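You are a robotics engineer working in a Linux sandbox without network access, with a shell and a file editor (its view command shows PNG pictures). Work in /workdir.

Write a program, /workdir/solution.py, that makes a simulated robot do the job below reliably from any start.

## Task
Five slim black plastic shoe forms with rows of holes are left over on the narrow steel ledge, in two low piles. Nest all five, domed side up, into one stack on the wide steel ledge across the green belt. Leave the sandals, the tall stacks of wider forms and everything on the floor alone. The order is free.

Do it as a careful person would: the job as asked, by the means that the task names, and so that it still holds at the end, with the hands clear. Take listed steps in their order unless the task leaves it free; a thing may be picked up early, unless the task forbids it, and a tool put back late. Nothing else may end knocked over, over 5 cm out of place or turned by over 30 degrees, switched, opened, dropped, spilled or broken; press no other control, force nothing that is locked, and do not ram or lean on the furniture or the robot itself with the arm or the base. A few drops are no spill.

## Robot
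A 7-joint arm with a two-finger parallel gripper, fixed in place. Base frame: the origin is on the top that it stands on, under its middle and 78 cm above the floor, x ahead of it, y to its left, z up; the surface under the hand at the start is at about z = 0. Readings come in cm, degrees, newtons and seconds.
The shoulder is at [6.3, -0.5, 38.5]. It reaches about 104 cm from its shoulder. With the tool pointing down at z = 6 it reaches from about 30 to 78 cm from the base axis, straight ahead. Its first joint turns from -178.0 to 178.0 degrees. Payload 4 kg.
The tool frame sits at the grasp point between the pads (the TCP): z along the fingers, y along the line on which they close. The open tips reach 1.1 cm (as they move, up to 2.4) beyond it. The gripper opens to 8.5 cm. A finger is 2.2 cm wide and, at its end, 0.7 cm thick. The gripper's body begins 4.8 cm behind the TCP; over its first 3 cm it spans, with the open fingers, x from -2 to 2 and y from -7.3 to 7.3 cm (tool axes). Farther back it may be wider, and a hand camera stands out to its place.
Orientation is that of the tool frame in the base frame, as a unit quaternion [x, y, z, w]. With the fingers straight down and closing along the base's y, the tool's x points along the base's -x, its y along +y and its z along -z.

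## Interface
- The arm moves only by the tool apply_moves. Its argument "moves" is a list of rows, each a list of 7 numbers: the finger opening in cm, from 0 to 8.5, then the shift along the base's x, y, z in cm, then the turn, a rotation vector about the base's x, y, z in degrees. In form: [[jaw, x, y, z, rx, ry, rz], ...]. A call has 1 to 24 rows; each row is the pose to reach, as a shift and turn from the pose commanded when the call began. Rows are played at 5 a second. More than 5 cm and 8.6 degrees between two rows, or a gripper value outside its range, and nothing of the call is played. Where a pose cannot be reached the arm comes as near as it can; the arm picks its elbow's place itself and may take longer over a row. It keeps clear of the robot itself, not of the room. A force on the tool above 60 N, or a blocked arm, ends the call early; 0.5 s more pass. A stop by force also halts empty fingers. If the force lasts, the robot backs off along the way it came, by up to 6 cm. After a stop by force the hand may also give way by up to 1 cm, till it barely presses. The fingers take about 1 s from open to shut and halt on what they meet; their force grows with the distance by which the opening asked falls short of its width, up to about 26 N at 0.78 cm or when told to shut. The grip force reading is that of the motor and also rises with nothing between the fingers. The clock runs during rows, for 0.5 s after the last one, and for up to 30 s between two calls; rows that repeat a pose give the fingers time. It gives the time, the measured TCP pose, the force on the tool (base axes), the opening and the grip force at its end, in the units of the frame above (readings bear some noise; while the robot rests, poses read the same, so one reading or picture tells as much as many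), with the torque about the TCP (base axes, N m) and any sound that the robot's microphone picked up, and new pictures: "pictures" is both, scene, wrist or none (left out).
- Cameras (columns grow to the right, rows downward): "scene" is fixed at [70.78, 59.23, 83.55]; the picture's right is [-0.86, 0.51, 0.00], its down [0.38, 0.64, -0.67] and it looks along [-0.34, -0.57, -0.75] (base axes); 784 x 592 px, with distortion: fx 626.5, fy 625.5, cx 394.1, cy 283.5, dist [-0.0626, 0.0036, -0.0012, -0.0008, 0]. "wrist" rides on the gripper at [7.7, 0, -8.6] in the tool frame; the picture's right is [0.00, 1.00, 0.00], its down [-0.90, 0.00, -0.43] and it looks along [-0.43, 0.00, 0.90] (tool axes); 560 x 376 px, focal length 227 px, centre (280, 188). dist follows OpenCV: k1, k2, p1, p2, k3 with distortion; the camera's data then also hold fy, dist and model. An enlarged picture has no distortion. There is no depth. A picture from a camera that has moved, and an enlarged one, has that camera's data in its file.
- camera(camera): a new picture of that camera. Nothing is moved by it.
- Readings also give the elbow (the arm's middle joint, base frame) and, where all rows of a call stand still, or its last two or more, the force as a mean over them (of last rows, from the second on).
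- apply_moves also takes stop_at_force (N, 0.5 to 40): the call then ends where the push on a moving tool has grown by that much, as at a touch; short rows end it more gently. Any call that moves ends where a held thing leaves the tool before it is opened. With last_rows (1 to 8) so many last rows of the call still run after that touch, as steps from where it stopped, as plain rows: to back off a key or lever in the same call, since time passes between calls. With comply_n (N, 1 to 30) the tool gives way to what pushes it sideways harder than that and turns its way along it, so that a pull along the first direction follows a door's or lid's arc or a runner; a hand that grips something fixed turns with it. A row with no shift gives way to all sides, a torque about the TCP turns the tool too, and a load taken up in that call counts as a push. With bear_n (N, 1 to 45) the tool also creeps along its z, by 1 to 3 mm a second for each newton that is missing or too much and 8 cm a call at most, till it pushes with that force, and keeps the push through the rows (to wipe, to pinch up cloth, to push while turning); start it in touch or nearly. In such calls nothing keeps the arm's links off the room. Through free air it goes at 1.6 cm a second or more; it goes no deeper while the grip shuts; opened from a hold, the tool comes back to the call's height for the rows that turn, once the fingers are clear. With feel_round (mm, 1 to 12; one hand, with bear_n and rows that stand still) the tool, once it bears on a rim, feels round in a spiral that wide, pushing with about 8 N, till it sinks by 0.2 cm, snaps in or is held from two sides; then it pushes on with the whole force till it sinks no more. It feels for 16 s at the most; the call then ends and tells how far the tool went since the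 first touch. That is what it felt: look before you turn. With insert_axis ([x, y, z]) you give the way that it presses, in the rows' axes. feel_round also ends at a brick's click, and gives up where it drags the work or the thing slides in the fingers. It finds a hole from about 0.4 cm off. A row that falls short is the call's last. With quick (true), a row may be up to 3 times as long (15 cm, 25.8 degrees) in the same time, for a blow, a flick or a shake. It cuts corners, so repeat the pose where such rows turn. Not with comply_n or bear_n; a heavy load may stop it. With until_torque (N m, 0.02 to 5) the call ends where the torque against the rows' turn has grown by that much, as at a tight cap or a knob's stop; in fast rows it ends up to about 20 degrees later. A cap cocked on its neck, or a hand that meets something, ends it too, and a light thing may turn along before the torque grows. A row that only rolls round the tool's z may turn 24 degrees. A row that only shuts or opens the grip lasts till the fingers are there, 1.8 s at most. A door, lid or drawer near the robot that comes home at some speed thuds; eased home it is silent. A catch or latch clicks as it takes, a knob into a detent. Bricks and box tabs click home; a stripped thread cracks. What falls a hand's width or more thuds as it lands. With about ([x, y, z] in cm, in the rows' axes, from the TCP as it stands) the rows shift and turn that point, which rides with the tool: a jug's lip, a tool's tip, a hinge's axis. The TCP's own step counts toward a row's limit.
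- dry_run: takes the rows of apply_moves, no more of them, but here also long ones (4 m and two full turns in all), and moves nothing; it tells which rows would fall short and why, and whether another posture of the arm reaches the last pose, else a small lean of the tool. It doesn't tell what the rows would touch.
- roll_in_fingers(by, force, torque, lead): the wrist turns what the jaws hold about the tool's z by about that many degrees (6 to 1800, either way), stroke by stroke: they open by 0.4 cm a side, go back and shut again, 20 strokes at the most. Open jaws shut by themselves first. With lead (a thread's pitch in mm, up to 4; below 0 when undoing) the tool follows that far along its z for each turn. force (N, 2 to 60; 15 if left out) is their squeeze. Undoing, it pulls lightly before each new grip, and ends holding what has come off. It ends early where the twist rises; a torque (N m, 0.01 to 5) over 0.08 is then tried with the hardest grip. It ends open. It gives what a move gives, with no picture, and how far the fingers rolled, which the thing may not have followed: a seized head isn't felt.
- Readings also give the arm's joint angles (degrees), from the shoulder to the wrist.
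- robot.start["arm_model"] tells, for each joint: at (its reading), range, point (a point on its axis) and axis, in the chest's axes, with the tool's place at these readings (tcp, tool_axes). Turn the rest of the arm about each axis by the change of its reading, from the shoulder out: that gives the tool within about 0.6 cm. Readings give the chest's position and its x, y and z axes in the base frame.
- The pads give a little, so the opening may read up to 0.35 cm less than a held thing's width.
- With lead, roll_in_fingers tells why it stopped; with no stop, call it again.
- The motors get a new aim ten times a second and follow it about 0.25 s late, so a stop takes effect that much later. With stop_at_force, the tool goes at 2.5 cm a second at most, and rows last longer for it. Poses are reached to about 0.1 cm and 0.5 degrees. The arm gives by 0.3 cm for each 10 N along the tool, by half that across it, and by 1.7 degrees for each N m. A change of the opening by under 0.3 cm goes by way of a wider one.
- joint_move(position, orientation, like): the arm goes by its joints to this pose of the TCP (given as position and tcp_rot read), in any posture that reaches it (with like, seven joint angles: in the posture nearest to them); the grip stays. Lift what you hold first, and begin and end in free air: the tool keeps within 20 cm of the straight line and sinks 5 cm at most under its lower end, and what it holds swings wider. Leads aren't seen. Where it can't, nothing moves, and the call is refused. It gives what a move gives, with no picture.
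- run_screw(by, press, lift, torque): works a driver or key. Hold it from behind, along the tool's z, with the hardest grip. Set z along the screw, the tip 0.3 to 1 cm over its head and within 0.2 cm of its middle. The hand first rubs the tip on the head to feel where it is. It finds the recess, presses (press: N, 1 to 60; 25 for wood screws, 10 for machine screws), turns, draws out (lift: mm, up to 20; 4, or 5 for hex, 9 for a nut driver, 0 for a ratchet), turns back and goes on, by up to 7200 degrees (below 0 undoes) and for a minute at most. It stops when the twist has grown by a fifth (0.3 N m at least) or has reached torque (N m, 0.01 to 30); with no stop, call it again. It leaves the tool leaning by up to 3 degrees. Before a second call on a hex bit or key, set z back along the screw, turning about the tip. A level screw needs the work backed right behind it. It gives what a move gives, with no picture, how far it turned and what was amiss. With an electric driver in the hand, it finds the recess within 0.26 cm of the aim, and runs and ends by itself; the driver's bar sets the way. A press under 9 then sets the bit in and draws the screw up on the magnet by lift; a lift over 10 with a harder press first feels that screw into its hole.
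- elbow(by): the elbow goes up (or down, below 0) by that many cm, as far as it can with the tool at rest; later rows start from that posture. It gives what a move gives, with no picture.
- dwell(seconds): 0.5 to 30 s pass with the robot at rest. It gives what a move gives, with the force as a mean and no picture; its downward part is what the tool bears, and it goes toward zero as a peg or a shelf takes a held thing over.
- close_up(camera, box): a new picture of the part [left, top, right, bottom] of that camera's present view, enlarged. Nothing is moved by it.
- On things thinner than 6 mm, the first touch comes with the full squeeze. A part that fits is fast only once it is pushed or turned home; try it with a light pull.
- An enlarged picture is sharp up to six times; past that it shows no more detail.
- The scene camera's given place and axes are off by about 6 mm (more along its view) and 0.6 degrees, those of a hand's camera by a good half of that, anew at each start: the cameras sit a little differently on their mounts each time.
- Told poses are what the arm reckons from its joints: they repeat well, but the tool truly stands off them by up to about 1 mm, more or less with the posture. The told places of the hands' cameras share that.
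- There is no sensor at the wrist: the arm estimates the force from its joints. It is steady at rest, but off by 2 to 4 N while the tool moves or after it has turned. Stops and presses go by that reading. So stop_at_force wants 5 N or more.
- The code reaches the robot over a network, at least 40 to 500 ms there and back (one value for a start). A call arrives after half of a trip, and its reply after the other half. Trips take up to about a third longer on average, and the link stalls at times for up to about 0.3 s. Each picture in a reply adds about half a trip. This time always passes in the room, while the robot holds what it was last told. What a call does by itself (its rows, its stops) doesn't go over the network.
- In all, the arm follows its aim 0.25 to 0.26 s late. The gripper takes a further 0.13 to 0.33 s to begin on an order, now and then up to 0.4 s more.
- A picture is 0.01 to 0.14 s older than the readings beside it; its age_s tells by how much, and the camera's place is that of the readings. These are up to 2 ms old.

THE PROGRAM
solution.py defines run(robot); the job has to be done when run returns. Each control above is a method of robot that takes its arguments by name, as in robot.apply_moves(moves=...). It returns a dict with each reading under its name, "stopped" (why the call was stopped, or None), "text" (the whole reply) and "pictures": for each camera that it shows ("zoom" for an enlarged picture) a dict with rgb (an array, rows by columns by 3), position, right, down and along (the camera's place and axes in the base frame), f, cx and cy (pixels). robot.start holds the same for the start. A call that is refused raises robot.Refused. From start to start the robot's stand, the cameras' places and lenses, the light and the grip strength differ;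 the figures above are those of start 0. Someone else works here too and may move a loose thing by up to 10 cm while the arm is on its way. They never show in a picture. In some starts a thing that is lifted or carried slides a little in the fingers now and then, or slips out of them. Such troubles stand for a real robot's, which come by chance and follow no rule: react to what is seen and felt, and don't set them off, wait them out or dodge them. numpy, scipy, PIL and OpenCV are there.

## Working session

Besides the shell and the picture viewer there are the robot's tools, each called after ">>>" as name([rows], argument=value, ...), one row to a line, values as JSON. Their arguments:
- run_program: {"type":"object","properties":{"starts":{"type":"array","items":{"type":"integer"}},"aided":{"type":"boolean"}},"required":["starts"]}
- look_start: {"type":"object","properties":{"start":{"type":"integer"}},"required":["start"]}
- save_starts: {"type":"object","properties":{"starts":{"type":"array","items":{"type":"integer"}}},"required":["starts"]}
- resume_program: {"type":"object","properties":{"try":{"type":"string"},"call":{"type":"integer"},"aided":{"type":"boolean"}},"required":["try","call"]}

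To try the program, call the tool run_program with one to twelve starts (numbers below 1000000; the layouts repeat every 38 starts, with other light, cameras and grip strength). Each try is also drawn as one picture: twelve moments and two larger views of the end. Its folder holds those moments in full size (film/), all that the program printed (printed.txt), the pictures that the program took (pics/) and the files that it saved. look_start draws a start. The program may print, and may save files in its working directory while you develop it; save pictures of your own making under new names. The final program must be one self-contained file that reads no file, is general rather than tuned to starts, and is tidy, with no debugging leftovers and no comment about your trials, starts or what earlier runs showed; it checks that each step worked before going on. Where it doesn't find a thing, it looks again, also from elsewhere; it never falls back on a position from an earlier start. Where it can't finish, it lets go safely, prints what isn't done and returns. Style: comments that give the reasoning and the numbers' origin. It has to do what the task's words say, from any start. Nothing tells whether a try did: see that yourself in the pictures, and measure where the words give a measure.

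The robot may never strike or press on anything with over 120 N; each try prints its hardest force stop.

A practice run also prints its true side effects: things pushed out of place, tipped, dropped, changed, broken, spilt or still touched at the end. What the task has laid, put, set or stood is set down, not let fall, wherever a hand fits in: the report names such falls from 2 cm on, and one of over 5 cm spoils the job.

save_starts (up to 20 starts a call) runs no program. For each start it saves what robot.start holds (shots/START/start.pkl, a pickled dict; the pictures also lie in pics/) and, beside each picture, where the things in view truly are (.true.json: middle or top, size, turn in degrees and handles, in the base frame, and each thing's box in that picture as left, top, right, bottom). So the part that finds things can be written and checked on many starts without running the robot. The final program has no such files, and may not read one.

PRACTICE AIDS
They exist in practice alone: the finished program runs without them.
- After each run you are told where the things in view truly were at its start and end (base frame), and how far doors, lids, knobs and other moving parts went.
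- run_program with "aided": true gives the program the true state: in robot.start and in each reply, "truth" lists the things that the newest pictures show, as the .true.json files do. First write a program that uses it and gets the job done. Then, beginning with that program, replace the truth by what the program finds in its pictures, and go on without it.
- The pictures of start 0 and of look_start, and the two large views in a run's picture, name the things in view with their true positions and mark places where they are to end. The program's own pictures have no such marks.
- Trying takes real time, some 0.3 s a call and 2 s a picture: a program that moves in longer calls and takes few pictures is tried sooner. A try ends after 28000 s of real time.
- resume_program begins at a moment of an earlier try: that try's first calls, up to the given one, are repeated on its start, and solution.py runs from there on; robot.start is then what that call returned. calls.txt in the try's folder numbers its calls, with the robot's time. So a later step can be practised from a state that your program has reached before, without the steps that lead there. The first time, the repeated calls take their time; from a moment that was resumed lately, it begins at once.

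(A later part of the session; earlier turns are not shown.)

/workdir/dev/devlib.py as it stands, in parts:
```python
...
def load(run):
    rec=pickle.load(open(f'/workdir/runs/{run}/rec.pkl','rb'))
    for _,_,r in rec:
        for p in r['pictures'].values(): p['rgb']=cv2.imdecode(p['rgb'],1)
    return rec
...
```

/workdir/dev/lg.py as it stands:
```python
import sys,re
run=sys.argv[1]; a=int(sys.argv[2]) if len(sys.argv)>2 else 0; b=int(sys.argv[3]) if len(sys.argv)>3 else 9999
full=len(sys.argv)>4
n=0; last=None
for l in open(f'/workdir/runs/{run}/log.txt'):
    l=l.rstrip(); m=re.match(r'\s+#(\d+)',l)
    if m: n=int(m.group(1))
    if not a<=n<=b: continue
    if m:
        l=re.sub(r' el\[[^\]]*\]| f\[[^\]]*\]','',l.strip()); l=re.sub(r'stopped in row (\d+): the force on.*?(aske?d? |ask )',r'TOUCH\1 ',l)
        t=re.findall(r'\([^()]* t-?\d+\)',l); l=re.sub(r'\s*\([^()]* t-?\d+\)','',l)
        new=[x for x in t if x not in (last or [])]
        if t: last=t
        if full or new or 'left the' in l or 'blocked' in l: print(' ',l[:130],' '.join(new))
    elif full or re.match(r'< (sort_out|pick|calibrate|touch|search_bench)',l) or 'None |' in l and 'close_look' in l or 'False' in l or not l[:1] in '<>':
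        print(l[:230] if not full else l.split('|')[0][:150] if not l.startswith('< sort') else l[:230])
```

```bash
cd /workdir; awk '/#160 /{p=1} /#200 /{p=0} p' runs/016_start2/log.txt | cut -c1-330
```

```text
      #160 apply3 t379.0 p[46.92, 48.43, 12.11] w8.53 f[0.4, -0.5, -0.2] J7 2 el[29.0, 28.0, 59.0]  
> close_look [P(47.0,48.4,0.0 h-130 t0 n3.00 s0.00)]
      #161 apply2 t380.0 p[46.92, 48.41, 12.03] w8.53 f[0.6, -0.7, -0.1] J7 2 el[30.0, 28.0, 59.0] PIC  (47.0,48.5,2.3 y140 t0) (46.7,48.2,2.9 y140 t0) (46.7,48.2,3.5 y140 t0) (63.6,-14.9,3.0 y92 t0) (63.6,-14.9,2.3 y92 t0)
< close_look P(47.0,48.4,0.0 h-130 t0 n3.00 s0.95) | [P(63.7,-15.0,0.0 h-178 t0 n2.00 s1.00) P(47.0,48.4,0.0 h-130 t0 n3.00 s0.95)]
< count_by_touch P(47.0,48.4,0.0 h-130 t0 n3.00 s0.95) | [P(63.7,-15.0,0.0 h-178 t0 n2.00 s1.00) P(47.0,48.4,0.0 h-130 t0 n3.00 s0.95)]
< deliver None | [P(63.7,-15.0,0.0 h-178 t0 n2.00 s1.00) P(47.0,48.4,0.0 h-130 t0 n3.00 s0.95)]
< move_one None | [P(63.7,-15.0,0.0 h-178 t0 n2.00 s1.00) P(47.0,48.4,0.0 h-130 t0 n3.00 s0.95)]
> move_one [[P(63.7,-15.0,0.0 h-178 t0 n2.00 s1.00)]]
> fetch [P(63.7,-15.0,0.0 h-178 t0 n2.00 s1.00) P(37.1,36.5,0.0 h-130 t0 n1.00 s0.00)]
      #162 apply15 t383.7 p[75.65, 35.23, 35.93] w8.53 f[0.6, -1.2, -0.1] J7 2 el[35.0, 15.0, 64.0] PIC  (47.0,48.5,2.3 y140 t0) (46.7,48.2,2.9 y140 t0) (46.7,48.2,3.5 y140 t0) (63.6,-14.9,3.0 y92 t0) (63.6,-14.9,2.3 y92 t0)
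      #163 apply20 t388.3 p[60.49, -14.17, 35.95] w8.53 f[-0.1, -1.2, 0.7] J7 10 el[21.0, -1.0, 78.0] PIC  (47.0,48.5,2.3 y140 t0) (46.7,48.2,2.9 y140 t0) (46.7,48.2,3.5 y140 t0) (63.6,-14.9,3.0 y92 t0) (63.6,-14.9,2.3 y92 t0)
> count_by_touch [P(63.7,-15.0,0.0 h-178 t0 n2.00 s1.00)]
> close_look [P(63.7,-15.0,0.0 h-178 t0 n2.00 s1.00)]
      #164 apply11 t391.1 p[63.72, -14.93, 11.36] w8.53 f[1.0, -1.5, -0.4] J7 24 el[41.0, -6.0, 62.0] PIC  (47.0,48.5,2.3 y140 t0) (46.7,48.2,2.9 y140 t0) (46.7,48.2,3.5 y140 t0) (63.6,-14.9,3.0 y92 t0) (63.6,-14.9,2.3 y92 t0)
< close_look P(63.6,-15.0,0.0 h-178 t0 n2.00 s1.00) | [P(47.0,48.4,0.0 h-130 t0 n3.00 s0.95) P(63.6,-15.0,0.0 h-178 t0 n2.00 s1.00)]
> touch [P(63.6,-15.0,0.0 h-178 t0 n2.00 s1.00)]
      #165 apply3 t393.3 p[63.72, -14.95, 11.35] w2.52 f[1.1, -1.2, -0.1] J7 24 el[41.0, -6.0, 62.0]  
      #166 apply1 t394.1 p[63.56, -15.0, 8.98] w2.52 f[0.0, -0.5, 0.0] J7 24 el[41.0, -6.0, 61.0]  
      #167 apply17 t396.9 p[63.64, -14.93, 6.47] w2.56 f[0.3, -0.6, 0.8] J7 24 el[42.0, -7.0, 59.0] stopped in row 11: the force on the tool changed by as much as was ask 
< touch P(63.6,-15.0,0.0 h-178 t0 n2.04 s0.00) | [P(47.0,48.4,0.0 h-130 t0 n3.00 s0.95) P(63.6,-15.0,0.0 h-178 t0 n2.00 s1.00)]
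      #168 apply2 t397.8 p[63.57, -14.92, 11.47] w2.52 f[-0.7, -1.5, -1.8] J7 24 el[40.0, -6.0, 62.0]  
      #169 apply3 t399.8 p[63.57, -14.94, 11.47] w8.53 f[0.3, -0.5, 0.4] J7 24 el[40.0, -6.0, 62.0]  
> close_look [P(63.6,-15.0,0.0 h-178 t0 n2.00 s0.00)]
      #170 apply2 t400.8 p[63.58, -14.89, 11.39] w8.53 f[-0.1, 0.9, 0.4] J7 23 el[41.0, -6.0, 62.0] PIC  (47.0,48.5,2.3 y140 t0) (46.7,48.2,2.9 y140 t0) (46.7,48.2,3.5 y140 t0) (63.7,-14.9,2.9 y92 t0) (63.7,-14.9,2.3 y92 t0)
< close_look P(63.7,-14.9,0.0 h-178 t0 n2.00 s1.00) | [P(47.0,48.4,0.0 h-130 t0 n3.00 s0.95) P(63.7,-14.9,0.0 h-178 t0 n2.00 s1.00)]
< count_by_touch P(63.7,-14.9,0.0 h-178 t0 n2.00 s1.00) | [P(47.0,48.4,0.0 h-130 t0 n3.00 s0.95) P(63.7,-14.9,0.0 h-178 t0 n2.00 s1.00)]
> pick [P(63.7,-14.9,0.0 h-178 t0 n2.00 s1.00)]
      #171 apply1 t401.7 p[65.4, -14.93, 11.44] w8.53 f[-0.2, -0.6, 0.0] J7 23 el[41.0, -6.0, 61.0]  
      #172 apply20 t406.3 p[65.49, -14.89, 1.87] w8.53 f[0.1, 0.6, -0.1] J7 23 el[44.0, -7.0, 55.0]  
      #173 apply3 t408.2 p[65.54, -14.89, 1.89] w7.43 f[0.8, 0.2, -0.3] J7 23 el[44.0, -7.0, 55.0]  
< pick P(-1.9,-0.0,1.3 h-180 t180 n1.00 s0.00) | [P(47.0,48.4,0.0 h-130 t0 n3.00 s0.95) P(63.7,-14.9,0.0 h-178 t0 n1.00 s0.00)]
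< fetch P(-1.9,-0.0,1.3 h-180 t180 n1.00 s0.00) | [P(47.0,48.4,0.0 h-130 t0 n3.00 s0.95) P(63.7,-14.9,0.0 h-178 t0 n1.00 s0.00)]
> deliver [P(-1.9,-0.0,1.3 h-180 t180 n1.00 s0.00) P(37.1,36.5,0.0 h-130 t0 n1.00 s0.00) P(47.0,48.4,0.0 h-130 t0 n3.00 s0.95)]
> carry [P(-1.9,-0.0,1.3 h-180 t180 n1.00 s0.00) P(37.1,36.5,0.0 h-130 t0 n1.00 s0.00)]
      #174 apply22 t413.2 p[87.14, 15.01, 6.53] w7.43 f[-0.6, -0.5, -1.5] J7 3 el[47.0, 8.0, 45.0]  
      #175 apply22 t418.4 p[64.02, 45.84, 4.33] w7.25 f[0.4, 0.0, 0.6] J7 2 el[38.0, 26.0, 45.0]  
      #176 apply17 t422.3 p[38.25, 38.03, 3.75] w7.25 f[0.8, -0.2, -0.6] J7 6 el[28.0, 27.0, 62.0]  
< carry True | [P(47.0,48.4,0.0 h-130 t0 n3.00 s0.95) P(63.7,-14.9,0.0 h-178 t0 n1.00 s0.00)]
> nest [P(-1.9,-0.0,1.3 h-180 t180 n1.00 s0.00) P(47.0,48.4,0.0 h-130 t0 n3.00 s0.95)]
      #177 apply4 t423.7 p[40.54, 40.54, 5.11] w7.25 f[0.8, -0.4, -0.2] J7 8 el[28.0, 27.0, 62.0] PIC  (47.0,48.5,2.3 y140 t0) (46.7,48.2,2.9 y140 t0) (46.7,48.2,3.5 y140 t0) (39.1,39.3,5.8 y141 t5) (63.7,-14.9,2.3 y92 t0)
      #178 apply7 t425.7 p[48.41, 49.92, 5.03] w7.25 f[0.1, 0.2, -0.4] J7 5 el[30.0, 31.0, 54.0]  
      #179 apply17 t428.0 p[48.39, 50.05, 3.52] w7.25 f[0.7, -0.1, -0.3] J7 5 el[31.0, 31.0, 52.0] stopped in row 8: the force on the tool changed by as much as was aske 
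      #180 apply1 t428.8 p[48.31, 50.0, 5.09] w7.25 f[1.2, 0.8, -0.9] J7 5 el[30.0, 31.0, 54.0]  
      #181 apply8 t430.9 p[38.29, 37.95, 5.13] w7.25 f[-0.7, 1.2, -0.4] J7 7 el[27.0, 26.0, 63.0]  
< nest False | [P(47.0,48.4,0.0 h-130 t0 n3.00 s0.95) P(63.7,-14.9,0.0 h-178 t0 n1.00 s0.00)]
> let_go []
      #182 apply18 t433.9 p[38.34, 38.03, 2.38] w6.80 f[0.9, -1.7, 0.5] J7 7 el[28.0, 27.0, 61.0] stopped in row 12: the force on the tool changed by as much as was ask 
      #183 apply3 t435.5 p[38.34, 38.03, 2.38] w8.36 f[0.6, -1.5, -0.2] J7 7 el[28.0, 27.0, 61.0]  
      #184 apply2 t436.4 p[38.4, 37.88, 7.35] w8.36 f[0.1, -0.4, -0.3] J7 6 el[27.0, 25.0, 65.0]  
      #185 apply3 t437.6 p[38.42, 37.91, 7.3] w8.36 f[0.5, -1.3, -0.6] J7 7 el[27.0, 25.0, 65.0]  
< let_go None | [P(47.0,48.4,0.0 h-130 t0 n3.00 s0.95) P(63.7,-14.9,0.0 h-178 t0 n1.00 s0.00)]
> sort_out [[38.4, 37.9, 7.3]]
      #186 apply21 t442.4 p[46.7, 30.78, 22.07] w8.36 f[1.0, -2.2, 0.8] J7 -49 el[28.0, 18.0, 70.0] PIC  (47.4,48.9,2.3 y141 t0) (47.1,48.6,2.9 y141 t0) (47.1,48.5,3.5 y141 t0) (37.2,36.6,2.3 y143 t0) (63.7,-14.9,2.3 y92 t0)
      #187 apply17 t446.4 p[38.67, 38.27, 23.14] w8.36 f[1.1, -1.0, -0.1] J7 5 el[18.0, 16.0, 75.0] PIC  (47.4,48.9,2.3 y141 t0) (47.1,48.6,2.9 y141 t0) (47.1,48.5,3.5 y141 t0) (37.2,36.6,2.3 y143 t0) (63.7,-14.9,2.3 y92 t0)
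      #188 apply17 t450.4 p[30.15, 45.04, 21.98] w8.36 f[1.8, -1.9, 0.4] J7 57 el[19.0, 25.0, 70.0] PIC  (47.4,48.9,2.3 y141 t0) (47.1,48.6,2.9 y141 t0) (47.1,48.5,3.5 y141 t0) (37.2,36.6,2.3 y143 t0) (63.7,-14.9,2.3 y92 t0)
< sort_out None | [P(63.7,-14.9,0.0 h-178 t0 n1.00 s0.00) P(37.3,36.6,0.0 h-127 t0 n1.00 s1.00) P(47.4,48.8,0.0 h-129 t0 n3.00 s0.00)]
< deliver None | [P(63.7,-14.9,0.0 h-178 t0 n1.00 s0.00) P(37.3,36.6,0.0 h-127 t0 n1.00 s1.00) P(47.4,48.8,0.0 h-129 t0 n3.00 s0.00)]
< move_one None | [P(63.7,-14.9,0.0 h-178 t0 n1.00 s0.00) P(37.3,36.6,0.0 h-127 t0 n1.00 s1.00) P(47.4,48.8,0.0 h-129 t0 n3.00 s0.00)]
> move_one [[P(63.7,-14.9,0.0 h-178 t0 n1.00 s0.00) P(37.3,36.6,0.0 h-127 t0 n1.00 s1.00)]]
> fetch [P(37.3,36.6,0.0 h-127 t0 n1.00 s1.00) P(37.7,36.7,0.0 h-129 t0 n1.00 s0.00)]
      #189 apply17 t459.1 p[35.63, 34.17, 36.01] w8.36 f[-0.1, -2.2, 0.2] J7 3 el[9.0, 4.0, 80.0] PIC  (47.4,48.9,2.3 y141 t0) (47.1,48.6,2.9 y141 t0) (47.1,48.5,3.5 y141 t0) (37.2,36.6,2.3 y143 t0) (63.7,-14.9,2.3 y92 t0)
      #190 apply2 t460.1 p[35.16, 34.13, 35.84] w8.36 f[0.7, -2.0, 0.3] J7 2 el[9.0, 4.0, 80.0] PIC  (47.4,48.9,2.3 y141 t0) (47.1,48.6,2.9 y141 t0) (47.1,48.5,3.5 y141 t0) (37.2,36.6,2.3 y143 t0) (63.7,-14.9,2.3 y92 t0)
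> count_by_touch [P(37.3,36.6,0.0 h-127 t0 n1.00 s1.00)]
> close_look [P(37.3,36.6,0.0 h-127 t0 n1.00 s1.00)]
      #191 apply8 t462.3 p[37.29, 36.57, 10.81] w8.36 f[0.8, -1.1, -0.3] J7 10 el[25.0, 24.0, 68.0] PIC  (47.4,48.9,2.3 y141 t0) (47.1,48.6,2.9 y141 t0) (47.1,48.5,3.5 y141 t0) (37.2,36.6,2.3 y143 t0) (63.7,-14.9,2.3 y92 t0)
< close_look P(37.3,36.5,0.0 h-127 t0 n1.00 s1.00) | [P(63.7,-14.9,0.0 h-178 t0 n1.00 s0.00) P(47.4,48.8,0.0 h-129 t0 n3.00 s0.00) P(37.3,36.5,0.0 h-127 t0 n1.00 s1.00)]
> touch [P(37.3,36.5,0.0 h-127 t0 n1.00 s1.00)]
      #192 apply3 t464.4 p[37.29, 36.57, 10.85] w2.48 f[0.4, -0.8, -0.9] J7 10 el[25.0, 24.0, 68.0]  
      #193 apply1 t465.1 p[37.32, 36.49, 8.88] w2.48 f[1.4, -0.6, -0.4] J7 10 el[26.0, 24.0, 66.0]  
      #194 apply17 t468.2 p[37.29, 36.63, 5.92] w2.48 f[0.5, -0.2, 1.0] J7 10 el[27.0, 26.0, 64.0] stopped in row 13: the force on the tool changed by as much as was ask 
< touch P(37.3,36.5,0.0 h-127 t0 n1.07 s0.00) | [P(63.7,-14.9,0.0 h-178 t0 n1.00 s0.00) P(47.4,48.8,0.0 h-129 t0 n3.00 s0.00) P(37.3,36.5,0.0 h-127 t0 n1.00 s1.00)]
      #195 apply2 t469.2 p[37.31, 36.52, 10.95] w2.48 f[0.6, -0.5, -0.7] J7 10 el[25.0, 24.0, 68.0]  
      #196 apply3 t471.3 p[37.31, 36.52, 10.95] w8.53 f[-0.3, -1.6, 0.2] J7 9 el[25.0, 23.0, 68.0]  
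> close_look [P(37.3,36.5,0.0 h-127 t0 n1.00 s0.00)]
      #197 apply2 t472.3 p[37.31, 36.51, 10.84] w8.53 f[-0.9, -0.7, -0.2] J7 9 el[25.0, 24.0, 68.0] PIC  (47.4,48.9,2.3 y141 t0) (47.1,48.6,2.9 y141 t0) (47.1,48.5,3.5 y141 t0) (37.2,36.6,2.3 y143 t0) (63.7,-14.9,2.3 y92 t0)
< close_look P(37.3,36.5,0.0 h-127 t0 n1.00 s1.00) | [P(63.7,-14.9,0.0 h-178 t0 n1.00 s0.00) P(47.4,48.8,0.0 h-129 t0 n3.00 s0.00) P(37.3,36.5,0.0 h-127 t0 n1.00 s1.00)]
< count_by_touch P(37.3,36.5,0.0 h-127 t0 n1.00 s1.00) | [P(63.7,-14.9,0.0 h-178 t0 n1.00 s0.00) P(47.4,48.8,0.0 h-129 t0 n3.00 s0.00) P(37.3,36.5,0.0 h-127 t0 n1.00 s1.00)]
> pick [P(37.3,36.5,0.0 h-127 t0 n1.00 s1.00)]
      #198 apply1 t473.2 p[38.34, 38.02, 10.83] w8.53 f[-0.5, -1.0, 0.2] J7 8 el[25.0, 24.0, 67.0]  
      #199 apply19 t477.6 p[38.43, 37.93, 1.44] w8.53 f[0.9, 0.4, 0.5] J7 9 el[29.0, 28.0, 60.0]  
```

```bash
cd /workdir; cat > dev/t7.py <<'EOF'
import sys,glob,pickle,os,re
import numpy as np
# for each nest: truth at check picture and at next picture, in the stack's frame
for d in sorted(sum([glob.glob(f'/workdir/runs/{a}*') for a in sys.argv[1:]],[])):
    if not os.path.exists(d+'/rec.pkl'): continue
    rec=pickle.load(open(d+'/rec.pkl','rb')); L=open(d+'/log.txt').read().split('\n')
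    for i,l in enumerate(L):
        if l.startswith('> nest'):
            j=next(k for k in range(i,len(L)) if L[k].startswith('< nest'))
            ns=[int(re.match(r'\s+#(\d+)',x).group(1)) for x in L[i:j] if re.match(r'\s+#(\d+)',x)]
            ok=L[j].split()[2]
            if not ns or not rec[ns[0]-1][2].get('pictures'): continue
            a=rec[ns[0]-1][2]; 
            try: b=next(r for _,_,r in rec[ns[-1]:] if r.get('pictures'))
            except StopIteration: continue
            T=lambda r:{t['name']:t for t in r.get('truth') or [] if t['name'].startswith('slim')}
            A,B=T(a),T(b); p=np.array(a['position'])
            near=[n for n in A if np.hypot(*(np.array(A[n]['centre'])-p)[:2])<17]
            if len(near)<2: continue
            held=min(near,key=lambda n:np.hypot(*(np.array(A[n]['centre'])-p)[:2])); st=sorted([n for n in near if n!=held],key=lambda n:A[n]['centre'][2])
            o=np.array(A[st[-1]]['centre']); h=np.radians(A[st[-1]]['yaw']+90); ax=np.array([[np.sin(h),-np.cos(h),0],[np.cos(h),np.sin(h),0],[0,0,1]])
            f=lambda t:'(%.2f %.2f %.2f t%.0f)'%(*(ax@(np.array(t['centre'])-o)),t['tilt'])
            lowc=rec[ns[min(2,len(ns)-1)]-1][2]
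            print(os.path.basename(d),ns[0],ok,'w%.2f'%a['gripper_width'],'held',f(A[held]),'st',' '.join('%.2f'%(ax@(np.array(A[n]['centre'])-o))[1] for n in st),'-> ',' '.join('%.2f'%(ax@(np.array(B[n]['centre'])-o))[1] for n in st if n in B),f(B[held]) if held in B else '', 'tcp',(ax@(np.array(lowc['position'])-p)).round(2), 'f',lowc['contact_force'][2])
EOF
python3 dev/t7.py 016 015 010 | cut -c1-200
```

```text
(no output)
```

```bash
cd /workdir; python3 - <<'EOF'
import pickle
rec=pickle.load(open('runs/016_start2/rec.pkl','rb'))
r=rec[176][2]
print(r.keys()); print([t for t in r['truth'] if t['name'].startswith('slim')])
EOF
```

```text
dict_keys(['stopped', 'text', 'clock', 'position', 'tcp_rot', 'contact_force', 'ft_torque', 'gripper_width', 'finger_force', 'joint angles', 'elbow', "joints allow a turn about the tool's z of", 'chest position', 'chest axes', 'truth', 'pictures'])
[{'name': 'slim shoe form', 'centre': [47.0, 48.5, 2.3], 'size': [7.5, 12.1, 4.7], 'yaw': 140.0, 'tilt': 0, 'foot_top_z': [0.0, 4.7]}, {'name': 'slim shoe form', 'centre': [46.7, 48.2, 2.9], 'size': [7.5, 12.1, 4.7], 'yaw': 140.0, 'tilt': 0, 'foot_top_z': [0.5, 5.2]}, {'name': 'slim shoe form', 'centre': [46.7, 48.2, 3.5], 'size': [7.5, 12.1, 4.7], 'yaw': 140.0, 'tilt': 0, 'foot_top_z': [1.1, 5.8]}, {'name': 'slim shoe form', 'centre': [39.1, 39.3, 5.8], 'size': [7.5, 12.1, 4.7], 'yaw': 141.0, 'tilt': 5, 'foot_top_z': [3.1, 8.5]}, {'name': 'slim shoe form', 'centre': [63.7, -14.9, 2.3], 'size': [7.5, 12.1, 4.7], 'yaw': 92.0, 'tilt': 0, 'foot_top_z': [0.0, 4.7]}]
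```

```bash
cd /workdir; cat > dev/t7.py <<'EOF'
import sys,glob,pickle,os,re
import numpy as np
# for each nest: truth at check picture and at next picture, in the stack's frame
for d in sorted(sum([glob.glob(f'/workdir/runs/{a}*') for a in sys.argv[1:]],[])):
    if not os.path.exists(d+'/rec.pkl'): continue
    rec=pickle.load(open(d+'/rec.pkl','rb')); L=open(d+'/log.txt').read().split('\n')
    for i,l in enumerate(L):
        if l.startswith('> nest'):
            j=next(k for k in range(i,len(L)) if L[k].startswith('< nest'))
            ns=[int(re.match(r'\s+#(\d+)',x).group(1)) for x in L[i:j] if re.match(r'\s+#(\d+)',x)]
            ok=L[j].split()[2]
            if len(ns)<3 or not rec[ns[0]-1][2].get('pictures'): continue
            a=rec[ns[0]-1][2]; 
            try: b=next(r for _,_,r in rec[ns[-1]:] if r.get('pictures'))
            except StopIteration: continue
            p=np.array(a['position'])
            dist=lambda t:np.hypot(*(np.array(t['centre'])-p)[:2])
            T=lambda r:sorted([t for t in r.get('truth') or [] if t['name'].startswith('slim') and dist(t)<17],key=lambda t:t['centre'][2])
            A,B=T(a),T(b)
            if len(A)<2: continue
            held=min(A,key=dist); st=[t for t in A if t is not held]
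            o=np.array(st[-1]['centre']); h=np.radians(st[-1]['yaw']+90); ax=np.array([[np.sin(h),-np.cos(h),0],[np.cos(h),np.sin(h),0],[0,0,1]])
            g=lambda t:ax@(np.array(t['centre'])-o)
            f=lambda t:'(%.2f %.2f %.2f t%.0f)'%(*g(t),t['tilt'])
            lowc=rec[ns[2]-1][2]; mv=ax@(np.array(lowc['position'])-p)
            print(os.path.basename(d)[:3]+os.path.basename(d)[9:],ns[0],ok[0],'w%.2f'%a['gripper_width'],'aim (%.2f %.2f %.2f) t%.0f'%(*(g(held)+mv),held['tilt']),'st',' '.join('%.1f'%g(t)[1] for t in st),'->',' '.join('%.1f'%g(t)[1] for t in B[:-1]),f(B[-1]), 'f',lowc['contact_force'][2])
EOF
python3 dev/t7.py 016 015 010 | cut -c1-200
```

```text
01518 114 T w7.28 aim (-0.03 -0.44 0.60) t1 st 0.0 -> -0.5 (-0.13 -0.48 0.60 t0) f 0.5
01518 237 T w7.28 aim (-0.06 -0.21 0.62) t1 st 0.0 0.0 -> -0.3 -0.2 (-0.10 -0.20 0.60 t0) f 0.7
01518 289 T w7.28 aim (-0.08 -0.42 0.62) t0 st -0.1 0.0 0.0 -> -0.4 -0.3 -0.3 (-0.06 -0.42 0.60 t0) f 0.4
01518 451 T w7.28 aim (-0.04 -0.52 0.58) t0 st -0.1 0.0 0.0 0.0 -> -0.6 -0.5 -0.4 -0.4 (-0.14 -0.48 0.60 t0) f 0.8
0155 167 T w7.32 aim (-0.01 -0.24 0.59) t0 st 0.0 -> -0.2 (0.03 -0.22 0.60 t0) f 1.3
0155 197 T w7.28 aim (0.16 -0.40 0.61) t0 st 0.0 0.0 -> -0.4 -0.4 (0.13 -0.39 0.60 t0) f 1.5
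0155 249 T w7.32 aim (-0.01 -0.43 0.63) t0 st -0.1 0.1 0.0 -> -0.4 -0.4 -0.2 (-0.00 -0.36 0.60 t0) f 0.0
0155 300 T w7.32 aim (0.14 -0.38 0.62) t0 st -0.2 0.0 0.1 0.0 -> -0.5 -0.4 -0.3 -0.3 (0.13 -0.39 0.60 t0) f -0.6
0160 53 T w7.41 aim (-0.25 -0.23 0.77) t3 st 0.0 -> -0.3 (-0.17 -0.27 0.60 t0) f -0.6
0160 127 T w7.33 aim (0.02 -0.30 0.67) t0 st 0.0 0.0 -> -0.4 -0.3 (-0.02 -0.28 0.60 t0) f 0.3
0160 155 T w7.44 aim (-0.28 -0.31 0.90) t4 st -0.1 0.0 0.0 -> -0.4 -0.3 -0.2 (-0.08 -0.07 0.60 t0) f -0.3
0160 185 T w7.20 aim (-0.06 -0.46 0.68) t1 st -0.4 -0.2 -0.2 0.0 -> -0.6 -0.4 -0.4 -0.4 (-0.04 -0.42 0.60 t0) f 0.7
0161 54 T w7.44 aim (0.04 -0.44 0.64) t2 st 0.0 -> -0.5 (-0.03 -0.41 0.60 t0) f -1.6
0161 83 T w7.32 aim (-0.03 -0.52 0.64) t0 st -0.1 0.0 -> -0.6 -0.5 (-0.02 -0.51 0.60 t0) f -0.3
0161 136 T w7.40 aim (0.29 -0.33 0.72) t4 st -0.2 0.0 0.0 -> -0.7 -0.5 -0.5 (0.15 -0.28 0.60 t0) f 1.3
01617 54 T w7.44 aim (0.26 -0.37 0.70) t1 st 0.0 -> -0.4 (0.12 -0.29 0.60 t0) f 0.9
01617 110 T w7.32 aim (0.13 -0.40 0.67) t0 st -0.1 0.0 -> -0.5 -0.3 (0.10 -0.43 0.60 t0) f 0.9
01617 178 T w7.32 aim (0.04 -0.38 0.59) t0 st -0.1 0.1 0.0 -> -0.5 -0.3 -0.3 (0.06 -0.36 0.60 t0) f 2.5
01617 253 T w7.32 aim (0.10 -0.37 0.60) t0 st -0.1 0.0 0.1 0.0 -> -0.6 -0.4 -0.4 -0.4 (0.06 -0.36 0.60 t0) f 3.8
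0162 119 T w7.43 aim (0.04 -0.31 0.84) t1 st 0.0 -> -0.1 (0.00 0.00 0.60 t0) f -0.5
0162 149 T w7.29 aim (-0.23 -0.47 0.53) t0 st -0.3 0.0 -> -0.9 -0.5 (-0.11 -0.49 0.60 t0) f 1.7
0162 177 F w7.25 aim (0.20 -0.63 0.71) t5 st -0.4 0.0 0.0 -> -1.0 15.0 -0.6 (-0.11 -0.49 0.00 t0) f -0.3
0162 204 T w7.33 aim (0.03 -0.77 0.62) t0 st -0.5 -0.1 0.0 -> -1.1 -0.7 -0.7 (-0.07 -0.70 0.60 t0) f 1.5
0162 411 T w7.33 aim (0.08 -0.76 0.70) t0 st -0.4 0.0 -> -1.1 -0.7 (0.13 -0.66 0.70 t0) f 0.8
0162 461 F w5.61 aim (-0.34 1.27 0.28) t1 st -0.3 0.1 0.0 -> -5.2 17.1 -4.7 (0.22 -4.72 -0.10 t0) f -0.4
0162 487 F w7.20 aim (0.26 0.02 0.96) t8 st 0.0 -> -0.1 (0.27 15.87 0.00 t0) f 1.5
0162 556 F w7.33 aim (-0.01 -0.40 2.45) t0 st 0.0 -> 13.3 (-0.01 15.62 0.60 t6) f 0.5
0162 710 T w7.33 aim (-0.04 -0.30 0.67) t0 st 0.0 -> -0.3 (-0.03 -0.28 0.70 t0) f -1.0
0162 760 T w7.33 aim (-0.15 -0.37 0.63) t1 st 0.0 0.0 -> -0.6 -0.2 (-0.10 -0.20 0.60 t0) f 1.3
0162 935 T w7.33 aim (-0.08 -0.64 0.59) t0 st -0.4 0.0 0.0 -> -1.0 -0.6 -0.6 (-0.02 -0.64 0.60 t0) f 0.6
```

```bash
cd /workdir; python3 dev/lg.py 016_start2 200 1100 | grep -v '^< touch' | cut -c1-260 | uniq | awk '!(/^< sort_out/ && $0==prev){print} {prev=$0}' | head -120
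```

```text
< pick P(-1.8,-0.0,1.6 h-180 t180 n1.00 s0.00) | [P(63.7,-14.9,0.0 h-178 t0 n1.00 s0.00) P(47.4,48.8,0.0 h-129 t0 n3.00 s0.00)]
  #204 apply4 t484.3 p[41.05, 40.74, 5.38] w7.33 J7 7 PIC (47.4,48.9,2.3 y141 t0) (47.1,48.6,2.9 y141 t0) (47.1,48.5,3.5 y141 t0) (39.9,39.4,6.2 y141 t0) (63.7,-14.9,2.3 y92 t0)
  #210 apply3 t493.8 p[47.34, 48.78, 12.63] w8.53 J7 5 PIC (47.8,49.3,2.3 y142 t0) (47.6,49.0,2.9 y142 t0) (47.6,49.0,3.5 y142 t0) (47.6,49.0,4.1 y142 t0)
  #216 apply2 t502.9 p[47.8, 49.15, 12.69] w8.48 J7 4 PIC (47.9,49.3,2.3 y142 t0) (47.5,48.9,3.4 y142 t0) (47.5,48.9,4.0 y142 t0)
< sort_out None | [P(63.7,-14.9,0.0 h-178 t0 n1.00 s0.00) P(48.0,49.3,0.0 h-128 t0 n1.00 s0.97) P(47.6,48.9,1.7 h-128 t1 n1.00 s0.99)]
< sort_out None | [P(48.0,49.3,0.0 h-128 t0 n1.00 s0.97) P(47.6,48.9,1.7 h-128 t1 n1.00 s0.99) P(63.8,-15.0,0.0 h-178 t0 n1.00 s1.00)]
< search_bench None | [P(48.0,49.3,0.0 h-128 t0 n1.00 s0.97) P(47.6,48.9,1.7 h-128 t1 n1.00 s0.99) P(63.8,-15.0,0.0 h-178 t0 n1.00 s1.00)]
< pick P(-1.8,0.0,1.3 h180 t179 n1.00 s0.00) | [P(48.0,49.3,0.0 h-128 t0 n1.00 s0.97) P(63.8,-15.0,0.0 h-178 t0 n1.00 s1.00)]
  #368 apply4 t1391.7 p[41.65, 41.3, 3.81] w7.39 J7 11 PIC (47.6,49.0,2.8 y142 t0) (47.5,48.9,3.4 y141 t0) (40.4,39.9,4.9 y141 t2)
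< nest False | [P(48.0,49.3,0.0 h-128 t0 n1.00 s0.97) P(63.8,-15.0,0.0 h-178 t0 n1.00 s1.00)]
  #374 apply21 t1404.0 p[47.87, 31.4, 21.99] w8.53 J7 -48 PIC (38.3,37.2,2.3 y142 t0)
< sort_out None | [P(63.8,-15.0,0.0 h-178 t0 n1.00 s1.00) P(38.4,37.2,0.0 h-128 t0 n1.00 s1.00) P(47.9,49.2,0.0 h-129 t0 n2.00 s0.97) P(47.6,48.8,1.1 h-128 t1 n1.00 s1.00)]
< pick P(-1.8,0.0,1.4 h180 t179 n1.00 s0.00) | [P(63.8,-15.0,0.0 h-178 t0 n1.00 s1.00) P(38.4,37.2,0.0 h-128 t0 n1.00 s1.00) P(47.9,49.2,0.0 h-129 t0 n2.00 s0.97)]
  #388 apply3 t1449.1 p[77.03, 5.0, 10.9] w8.53 J7 4 PIC (47.7,48.9,2.8 y142 t0) (77.0,5.1,2.3 y94 t0)
  #404 apply2 t1479.0 p[38.33, 37.08, 10.79] w8.53 J7 3 PIC (38.4,37.2,2.3 y142 t0)
< pick P(-1.8,0.0,1.6 h180 t180 n1.00 s0.00) | [P(63.8,-15.0,0.0 h-178 t0 n1.00 s1.00) P(47.9,49.2,0.0 h-129 t0 n2.00 s0.97) P(77.0,5.0,0.0 h-176 t0 n1.00 s1.00)]
  #411 apply4 t1491.2 p[41.58, 41.14, 4.78] w7.33 J7 3 PIC (40.5,39.8,5.6 y142 t0)
  #417 apply3 t1500.8 p[47.92, 49.16, 11.98] w8.53 J7 2 PIC (48.3,49.8,2.3 y141 t0) (48.0,49.5,2.9 y141 t0) (48.0,49.5,3.5 y141 t0)
  #423 apply2 t1510.6 p[48.32, 49.67, 12.1] w8.53 J7 2 PIC (48.1,49.5,2.9 y141 t0) (48.1,49.6,3.5 y141 t0)
  #432 apply2 t1531.7 p[76.95, 5.11, 10.89] w8.53 J7 2 PIC (77.1,5.1,2.3 y94 t0)
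< pick P(-1.9,0.0,1.5 h-180 t177 n1.00 s0.00) | [P(63.8,-15.0,0.0 h-178 t0 n1.00 s1.00) P(48.3,49.7,0.0 h-129 t0 n3.00 s0.96)]
  #439 apply22 t1552.0 p[41.47, 35.72, 4.21] w6.19 J7 3 stopped in row 22: the held thing left the tool; the commanded pose is 
< carry False | [P(63.8,-15.0,0.0 h-178 t0 n1.00 s1.00) P(48.3,49.7,0.0 h-129 t0 n3.00 s0.96)]
  #443 apply20 t1560.6 p[49.02, 27.79, 21.96] w8.53 J7 -52 PIC (39.9,34.1,2.3 y137 t0)
< sort_out None | [P(63.8,-15.0,0.0 h-178 t0 n1.00 s1.00) P(48.3,49.7,0.0 h-129 t0 n3.00 s0.96) P(40.0,34.1,0.0 h-133 t0 n1.00 s1.00)]
< pick P(-1.9,-0.0,1.6 h-180 t180 n1.00 s0.00) | [P(63.8,-15.0,0.0 h-178 t0 n1.00 s1.00) P(48.3,49.7,0.0 h-129 t0 n3.00 s0.96)]
  #461 apply4 t1599.7 p[41.95, 41.7, 5.4] w5.61 J7 2 PIC (39.8,38.7,3.8 y146 t1)
< nest False | [P(63.8,-15.0,0.0 h-178 t0 n1.00 s1.00) P(48.3,49.7,0.0 h-129 t0 n3.00 s0.96)]
  #470 apply20 t1617.4 p[48.04, 31.9, 21.92] w8.53 J7 -55 PIC (51.2,53.8,2.3 y144 t0) (50.9,53.4,2.8 y144 t0) (37.6,36.1,2.3 y146 t0) (50.9,53.4,3.4 y144 t0)
< sort_out None | [P(63.8,-15.0,0.0 h-178 t0 n1.00 s1.00) P(37.7,36.1,0.0 h-124 t0 n1.00 s1.00) P(51.1,53.5,0.0 h-126 t0 n3.00 s0.94)]
  #481 apply2 t1645.4 p[51.17, 53.62, 12.02] w8.53 J7 4 PIC (51.0,53.4,2.9 y144 t0) (50.9,53.4,3.5 y144 t0)
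< pick P(-1.9,0.0,1.3 h-180 t179 n1.00 s0.00) | [P(63.8,-15.0,0.0 h-178 t0 n1.00 s1.00) P(37.7,36.1,0.0 h-124 t0 n1.00 s1.00) P(51.3,53.6,0.0 h-126 t0 n2.00 s0.00)]
  #487 apply4 t1660.9 p[31.98, 27.8, 3.92] w7.20 J7 4 PIC (51.3,53.7,2.3 y144 t0) (51.0,53.3,2.8 y144 t0) (30.4,26.1,4.5 y146 t8)
< nest False | [P(63.8,-15.0,0.0 h-178 t0 n1.00 s1.00) P(37.7,36.1,0.0 h-124 t0 n1.00 s1.00) P(51.3,53.6,0.0 h-126 t0 n2.00 s0.00)]
  #496 apply22 t1678.7 p[37.84, 17.1, 22.0] w8.53 J7 -42 PIC (37.7,36.1,2.3 y147 t0) (28.5,23.1,2.3 y147 t0)
< sort_out None | [P(63.8,-15.0,0.0 h-178 t0 n1.00 s1.00) P(51.3,53.6,0.0 h-126 t0 n2.00 s0.00) P(28.6,23.1,0.0 h-123 t0 n1.00 s1.00) P(37.8,36.1,0.0 h-123 t0 n1.00 s1.00)]
< pick P(-1.9,0.0,1.6 h180 t180 n1.00 s0.00) | [P(63.8,-15.0,0.0 h-178 t0 n1.00 s1.00) P(51.3,53.6,0.0 h-126 t0 n2.00 s0.00) P(37.8,36.1,0.0 h-123 t0 n1.00 s1.00)]
  #514 apply4 t1717.6 p[32.22, 27.54, 4.17] w7.33 J7 12 PIC (31.2,26.0,4.9 y147 t0)
  #515 apply7 t1719.3 p[35.94, 33.26, 4.25] w5.56 J7 11 stopped in row 6: the held thing left the tool; the commanded pose is 
< nest False | [P(63.8,-15.0,0.0 h-178 t0 n1.00 s1.00) P(51.3,53.6,0.0 h-126 t0 n2.00 s0.00) P(37.8,36.1,0.0 h-123 t0 n1.00 s1.00)]
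  #519 apply21 t1728.2 p[43.97, 25.82, 21.92] w8.53 J7 -46 PIC (37.7,36.3,2.3 y146 t0) (34.1,30.2,2.3 y151 t0)
< sort_out None | [P(63.8,-15.0,0.0 h-178 t0 n1.00 s1.00) P(51.3,53.6,0.0 h-126 t0 n2.00 s0.00) P(34.2,30.2,0.0 h-119 t0 n1.00 s0.91) P(37.8,36.3,0.0 h-124 t0 n1.00 s0.00)]
  #530 apply2 t1759.7 p[34.25, 30.21, 10.82] w8.53 J7 20 PIC (37.7,36.3,2.3 y147 t0)
  #538 apply21 t1779.8 p[38.79, 19.16, 21.9] w8.48 J7 -36 PIC (37.8,36.3,2.3 y147 t0) (29.2,24.0,2.3 y117 t0)
< sort_out None | [P(63.8,-15.0,0.0 h-178 t0 n1.00 s1.00) P(51.3,53.6,0.0 h-126 t0 n2.00 s0.00) P(29.3,24.0,0.0 h-153 t0 n1.00 s1.00) P(37.9,36.3,0.0 h-123 t0 n1.00 s1.00)]
< pick P(-1.9,0.0,1.6 h180 t180 n1.00 s0.00) | [P(63.8,-15.0,0.0 h-178 t0 n1.00 s1.00) P(51.3,53.6,0.0 h-126 t0 n2.00 s0.00) P(37.9,36.3,0.0 h-123 t0 n1.00 s1.00)]
  #556 apply4 t1819.3 p[32.32, 27.72, 4.22] w7.33 J7 13 PIC (31.3,26.2,5.0 y146 t0)
< nest False | [P(63.8,-15.0,0.0 h-178 t0 n1.00 s1.00) P(51.3,53.6,0.0 h-126 t0 n2.00 s0.00) P(37.9,36.3,0.0 h-123 t0 n1.00 s1.00)]
  #565 apply21 t1836.3 p[38.23, 17.04, 22.01] w8.53 J7 -38 PIC (30.7,25.1,2.3 y148 t0) (29.3,23.2,2.9 y147 t6)
< sort_out None | [P(63.8,-15.0,0.0 h-178 t0 n1.00 s1.00) P(51.3,53.6,0.0 h-126 t0 n2.00 s0.00) P(30.7,25.1,0.0 h-122 t0 n1.00 s0.99) P(29.5,23.3,0.6 h-123 t6 n1.00 s1.00)]
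< pick P(-1.7,0.0,1.6 h-180 t174 n1.00 s0.00) | [P(63.8,-15.0,0.0 h-178 t0 n1.00 s1.00) P(51.3,53.6,0.0 h-126 t0 n2.00 s0.00) P(30.7,25.1,0.0 h-122 t0 n1.00 s0.99)]
  #580 apply2 t1885.1 p[77.04, 5.03, 10.87] w8.53 J7 5 PIC (76.8,5.2,2.3 y97 t0)
  #586 apply2 t1895.5 p[76.86, 5.14, 10.85] w8.53 J7 7 PIC (76.9,5.2,2.3 y97 t0)
  #596 apply2 t1914.5 p[51.28, 53.6, 11.43] w8.53 J7 7 PIC (51.3,53.6,2.3 y144 t0) (51.0,53.3,2.9 y144 t0)
< pick P(-1.9,-0.0,1.3 h-180 t179 n1.00 s0.00) | [P(63.8,-15.0,0.0 h-178 t0 n1.00 s1.00) P(30.7,25.1,0.0 h-122 t0 n1.00 s0.99) P(76.9,5.1,0.0 h-173 t0 n1.00 s1.00) P(51.3,53.5,0.0 h-126 t0 n1.00 s0.00)]
  #600 apply22 t1923.8 p[56.73, 48.93, 6.93] w1.15 J7 5 stopped in row 7: the held thing left the tool; the commanded pose is 
< carry False | [P(63.8,-15.0,0.0 h-178 t0 n1.00 s1.00) P(30.7,25.1,0.0 h-122 t0 n1.00 s0.99) P(76.9,5.1,0.0 h-173 t0 n1.00 s1.00) P(51.3,53.5,0.0 h-126 t0 n1.00 s0.00)]
  #604 apply20 t1933.3 p[63.47, 40.66, 21.95] w8.53 J7 -72 PIC (51.5,53.6,2.3 y144 t0) (51.3,53.4,2.9 y144 t0)
< sort_out None | [P(63.8,-15.0,0.0 h-178 t0 n1.00 s1.00) P(30.7,25.1,0.0 h-122 t0 n1.00 s0.99) P(76.9,5.1,0.0 h-173 t0 n1.00 s1.00) P(51.5,53.5,0.0 h-126 t0 n2.00 s0.97)]
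  #615 apply2 t1958.8 p[51.49, 53.51, 11.44] w8.53 J7 5 PIC (51.6,53.6,2.3 y144 t0) (51.4,53.4,2.9 y144 t0)
< pick P(-1.9,0.0,1.3 h180 t179 n1.00 s0.00) | [P(63.8,-15.0,0.0 h-178 t0 n1.00 s1.00) P(30.7,25.1,0.0 h-122 t0 n1.00 s0.99) P(76.9,5.1,0.0 h-173 t0 n1.00 s1.00) P(51.6,53.5,0.0 h-126 t0 n1.00 s0.00)]
  #626 apply3 t1987.6 p[20.97, -33.03, 10.85] w8.53 J7 13 PIC (21.1,-32.8,2.0 y25 t0)
  #642 apply2 t2021.2 p[51.64, 53.55, 10.76] w8.53 J7 0 PIC (51.7,53.6,2.3 y144 t0)
< pick P(-1.8,-0.0,1.6 h180 t179 n1.00 s0.00) | [P(63.8,-15.0,0.0 h-178 t0 n1.00 s1.00) P(30.7,25.1,0.0 h-122 t0 n1.00 s0.99) P(76.9,5.1,0.0 h-173 t0 n1.00 s1.00) P(21.2,-32.9,0.0 h115 t0 n1.00 s0.95)]
  #653 apply3 t2040.8 p[42.94, 47.02, 10.85] w8.53 J7 -9 PIC (43.0,47.0,2.3 y142 t0)
< pick P(-1.9,-0.0,1.6 h180 t180 n1.00 s0.00) | [P(63.8,-15.0,0.0 h-178 t0 n1.00 s1.00) P(76.9,5.1,0.0 h-173 t0 n1.00 s1.00) P(21.2,-32.9,0.0 h115 t0 n1.00 s0.95) P(43.1,46.9,0.0 h-128 t0 n1.00 s1.00)]
  #675 apply4 t2082.1 p[36.87, 38.89, 4.19] w5.31 J7 -9 PIC (34.4,35.4,2.3 y146 t0)
< nest False | [P(63.8,-15.0,0.0 h-178 t0 n1.00 s1.00) P(76.9,5.1,0.0 h-173 t0 n1.00 s1.00) P(21.2,-32.9,0.0 h115 t0 n1.00 s0.95) P(43.1,46.9,0.0 h-128 t0 n1.00 s1.00)]
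  #681 apply20 t2093.1 p[43.29, 29.36, 21.94] w8.53 J7 -55 PIC (32.2,32.7,2.3 y146 t0)
< sort_out None | [P(63.8,-15.0,0.0 h-178 t0 n1.00 s1.00) P(76.9,5.1,0.0 h-173 t0 n1.00 s1.00) P(21.2,-32.9,0.0 h115 t0 n1.00 s0.95) P(32.3,32.7,0.0 h-124 t0 n1.00 s1.00) P(43.1,46.9,0.0 h-128 t0 n1.00 s1.00)]
  #692 apply20 t2123.3 p[40.89, 25.82, 22.03] w8.53 J7 -51 PIC (24.8,32.6,2.3 y152 t0)
< sort_out None | [P(63.8,-15.0,0.0 h-178 t0 n1.00 s1.00) P(76.9,5.1,0.0 h-173 t0 n1.00 s1.00) P(21.2,-32.9,0.0 h115 t0 n1.00 s0.95) P(43.1,46.9,0.0 h-128 t0 n1.00 s1.00) P(25.0,32.5,0.0 h-118 t0 n1.00 s1.00)]
  #703 apply2 t2150.1 p[24.91, 32.53, 10.81] w8.53 J7 -9 PIC (24.8,32.5,2.3 y152 t0)
< pick P(-1.9,-0.0,1.6 h-180 t180 n1.00 s0.00) | [P(63.8,-15.0,0.0 h-178 t0 n1.00 s1.00) P(76.9,5.1,0.0 h-173 t0 n1.00 s1.00) P(21.2,-32.9,0.0 h115 t0 n1.00 s0.95) P(43.1,46.9,0.0 h-128 t0 n1.00 s1.00)]
  #710 apply4 t2163.2 p[36.87, 38.97, 4.3] w7.33 J7 -8 PIC (35.7,37.5,5.1 y142 t0)
  #716 apply3 t2172.8 p[43.11, 46.91, 11.44] w8.53 J7 -5 PIC (43.2,47.2,2.3 y142 t0) (43.2,47.2,3.0 y142 t0)
  #722 apply2 t2182.8 p[43.31, 47.01, 11.48] w8.48 J7 -5 PIC (43.3,47.2,2.3 y142 t0) (43.3,47.2,2.9 y142 t0)
< pick P(-1.9,0.0,1.5 h180 t177 n1.00 s0.00) | [P(63.8,-15.0,0.0 h-178 t0 n1.00 s1.00) P(21.2,-32.9,0.0 h115 t0 n1.00 s0.95) P(43.3,47.1,0.0 h-128 t0 n2.00 s1.00)]
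  #738 apply22 t2222.0 p[51.04, 36.04, 4.31] w5.56 J7 -2 stopped in row 19: the held thing left the tool; the commanded pose is 
< carry False | [P(63.8,-15.0,0.0 h-178 t0 n1.00 s1.00) P(21.2,-32.9,0.0 h115 t0 n1.00 s0.95) P(43.3,47.1,0.0 h-128 t0 n2.00 s1.00)]
  #742 apply20 t2231.1 p[57.7, 27.18, 22.0] w8.53 J7 -60 PIC (50.5,35.9,2.3 y123 t0)
< sort_out None | [P(63.8,-15.0,0.0 h-178 t0 n1.00 s1.00) P(21.2,-32.9,0.0 h115 t0 n1.00 s0.95) P(43.4,47.1,0.0 h-128 t0 n2.00 s0.99) P(50.6,35.9,0.0 h-147 t0 n1.00 s1.00)]
< pick P(-1.9,0.0,1.5 h180 t180 n1.00 s0.00) | [P(63.8,-15.0,0.0 h-178 t0 n1.00 s1.00) P(21.2,-32.9,0.0 h115 t0 n1.00 s0.95) P(43.4,47.1,0.0 h-128 t0 n2.00 s0.99)]
  #760 apply4 t2271.2 p[37.16, 39.22, 4.77] w7.33 J7 -4 PIC (36.0,37.7,5.6 y143 t1)
  #766 apply3 t2280.7 p[43.39, 47.18, 12.11] w8.53 J7 -3 PIC (43.8,47.6,2.3 y143 t0) (43.5,47.3,2.9 y143 t0) (43.5,47.3,3.5 y143 t0)
  #772 apply2 t2290.3 p[43.83, 47.45, 12.03] w8.53 J7 -3 PIC (43.6,47.3,2.9 y143 t0) (43.6,47.3,3.5 y143 t0)
< pick P(-1.8,-0.0,1.6 h-180 t180 n1.00 s0.00) | [P(21.2,-32.9,0.0 h115 t0 n1.00 s0.95) P(43.9,47.5,0.0 h-128 t0 n3.00 s0.95)]
  #787 apply22 t2326.8 p[86.45, 12.79, 6.74] w0.00 J7 2 stopped in row 21: the held thing left the tool; the commanded pose is 
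< carry False | [P(21.2,-32.9,0.0 h115 t0 n1.00 s0.95) P(43.9,47.5,0.0 h-128 t0 n3.00 s0.95)]
  #791 apply19 t2336.3 p[82.42, 0.89, 22.03] w8.53 J7 -70 PIC (83.5,12.4,2.3 y111 t0)
< sort_out None | [P(21.2,-32.9,0.0 h115 t0 n1.00 s0.95) P(43.9,47.5,0.0 h-128 t0 n3.00 s0.95) P(83.6,12.4,0.0 h-159 t0 n1.00 s1.00)]
  #802 apply2 t2363.0 p[82.19, 12.12, 10.66] w8.53 J7 13 PIC (83.6,12.5,2.3 y111 t0)
< pick P(-2.3,-0.0,1.2 h-180 t163 n1.00 s0.00) | [P(21.2,-32.9,0.0 h115 t0 n1.00 s0.95) P(43.9,47.5,0.0 h-128 t0 n3.00 s0.95)]
  #808 apply22 t2376.8 p[81.67, 35.3, 5.06] w4.07 J7 1 stopped in row 15: the held thing left the tool; the commanded pose is 
< carry False | [P(21.2,-32.9,0.0 h115 t0 n1.00 s0.95) P(43.9,47.5,0.0 h-128 t0 n3.00 s0.95)]
  #812 apply19 t2386.0 p[80.24, 22.38, 22.03] w8.53 J7 -69 PIC (83.2,35.8,2.0 y130 t0)
< sort_out None | [P(21.2,-32.9,0.0 h115 t0 n1.00 s0.95) P(43.9,47.5,0.0 h-128 t0 n3.00 s0.95) P(83.3,35.8,0.0 h-141 t0 n1.00 s0.00)]
  #823 apply2 t2416.3 p[80.65, 34.6, 10.19] w8.53 J7 16 PIC (83.3,35.8,2.0 y130 t0)
  #828 apply6 t2426.6 p[79.26, 34.58, 3.45] w5.52 J7 15 stopped in row 6: the held thing left the tool; the commanded pose is 
  #831 apply21 t2434.1 p[81.28, 22.98, 22.03] w8.53 J7 -68 PIC (78.3,33.9,2.0 y114 t0)
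< sort_out None | [P(21.2,-32.9,0.0 h115 t0 n1.00 s0.95) P(43.9,47.5,0.0 h-128 t0 n3.00 s0.95) P(78.4,33.9,0.0 h-156 t0 n1.00 s0.00)]
  #848 apply2 t2474.8 p[77.9, 33.83, 7.87] w5.44 J7 1 stopped in row 2: the held thing left the tool; the commanded pose is 
  #850 apply20 t2481.2 p[79.65, 22.45, 21.99] w8.53 J7 -69 PIC (79.2,33.2,2.0 y102 t0)
< sort_out None | [P(21.2,-32.9,0.0 h115 t0 n1.00 s0.95) P(43.9,47.5,0.0 h-128 t0 n3.00 s0.95) P(79.3,33.2,0.0 h-168 t0 n1.00 s0.00)]
  #861 apply2 t2511.7 p[77.53, 32.43, 10.59] w8.53 J7 -10 PIC (79.3,33.3,2.0 y102 t0)
< pick P(-2.3,0.0,0.9 h-180 t159 n1.00 s0.00) | [P(21.2,-32.9,0.0 h115 t0 n1.00 s0.95) P(43.9,47.5,0.0 h-128 t0 n3.00 s0.95)]
  #867 apply22 t2527.8 p[50.4, 35.35, 3.87] w0.00 J7 2 stopped in row 22: the held thing left the tool; the commanded pose is 
< carry False | [P(21.2,-32.9,0.0 h115 t0 n1.00 s0.95) P(43.9,47.5,0.0 h-128 t0 n3.00 s0.95)]
  #871 apply20 t2537.5 p[55.81, 25.66, 22.01] w8.53 J7 -57 PIC (55.8,40.9,2.3 y130 t4)
< sort_out None | [P(21.2,-32.9,0.0 h115 t0 n1.00 s0.95) P(43.9,47.5,0.0 h-128 t0 n3.00 s0.95) P(55.8,40.8,0.0 h-141 t0 n1.00 s0.99)]
  #882 apply2 t2563.3 p[55.73, 40.87, 10.84] w8.53 J7 0 PIC (55.8,40.9,2.3 y130 t3)
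< pick P(-1.9,0.0,1.6 h180 t180 n1.00 s0.00) | [P(21.2,-32.9,0.0 h115 t0 n1.00 s0.95) P(43.9,47.5,0.0 h-128 t0 n3.00 s0.95)]
  #889 apply4 t2578.7 p[37.78, 39.49, 5.41] w6.40 J7 -1 PIC (36.5,38.2,4.9 y144 t7)
< nest False | [P(21.2,-32.9,0.0 h115 t0 n1.00 s0.95) P(43.9,47.5,0.0 h-128 t0 n3.00 s0.95)]
  #895 apply20 t2590.9 p[44.15, 29.77, 22.05] w8.48 J7 -52 PIC (34.3,35.2,2.3 y144 t0)
< sort_out None | [P(21.2,-32.9,0.0 h115 t0 n1.00 s0.95) P(34.4,35.2,0.0 h-126 t0 n1.00 s1.00) P(43.9,47.5,0.0 h-128 t0 n3.00 s0.00)]
  #906 apply2 t2621.2 p[34.42, 35.19, 10.78] w8.48 J7 1 PIC (34.4,35.2,2.3 y144 t0)
< pick P(-1.9,0.0,1.6 h-180 t180 n1.00 s0.00) | [P(21.2,-32.9,0.0 h115 t0 n1.00 s0.95) P(43.9,47.5,0.0 h-128 t0 n3.00 s0.00)]
  #913 apply4 t2634.3 p[37.6, 39.5, 5.34] w4.37 J7 -1 PIC stopped in row 4: the held thing left the tool; the commanded pose is (34.5,35.4,2.3 y143 t0)
< nest False | [P(21.2,-32.9,0.0 h115 t0 n1.00 s0.95) P(43.9,47.5,0.0 h-128 t0 n3.00 s0.00)]
```

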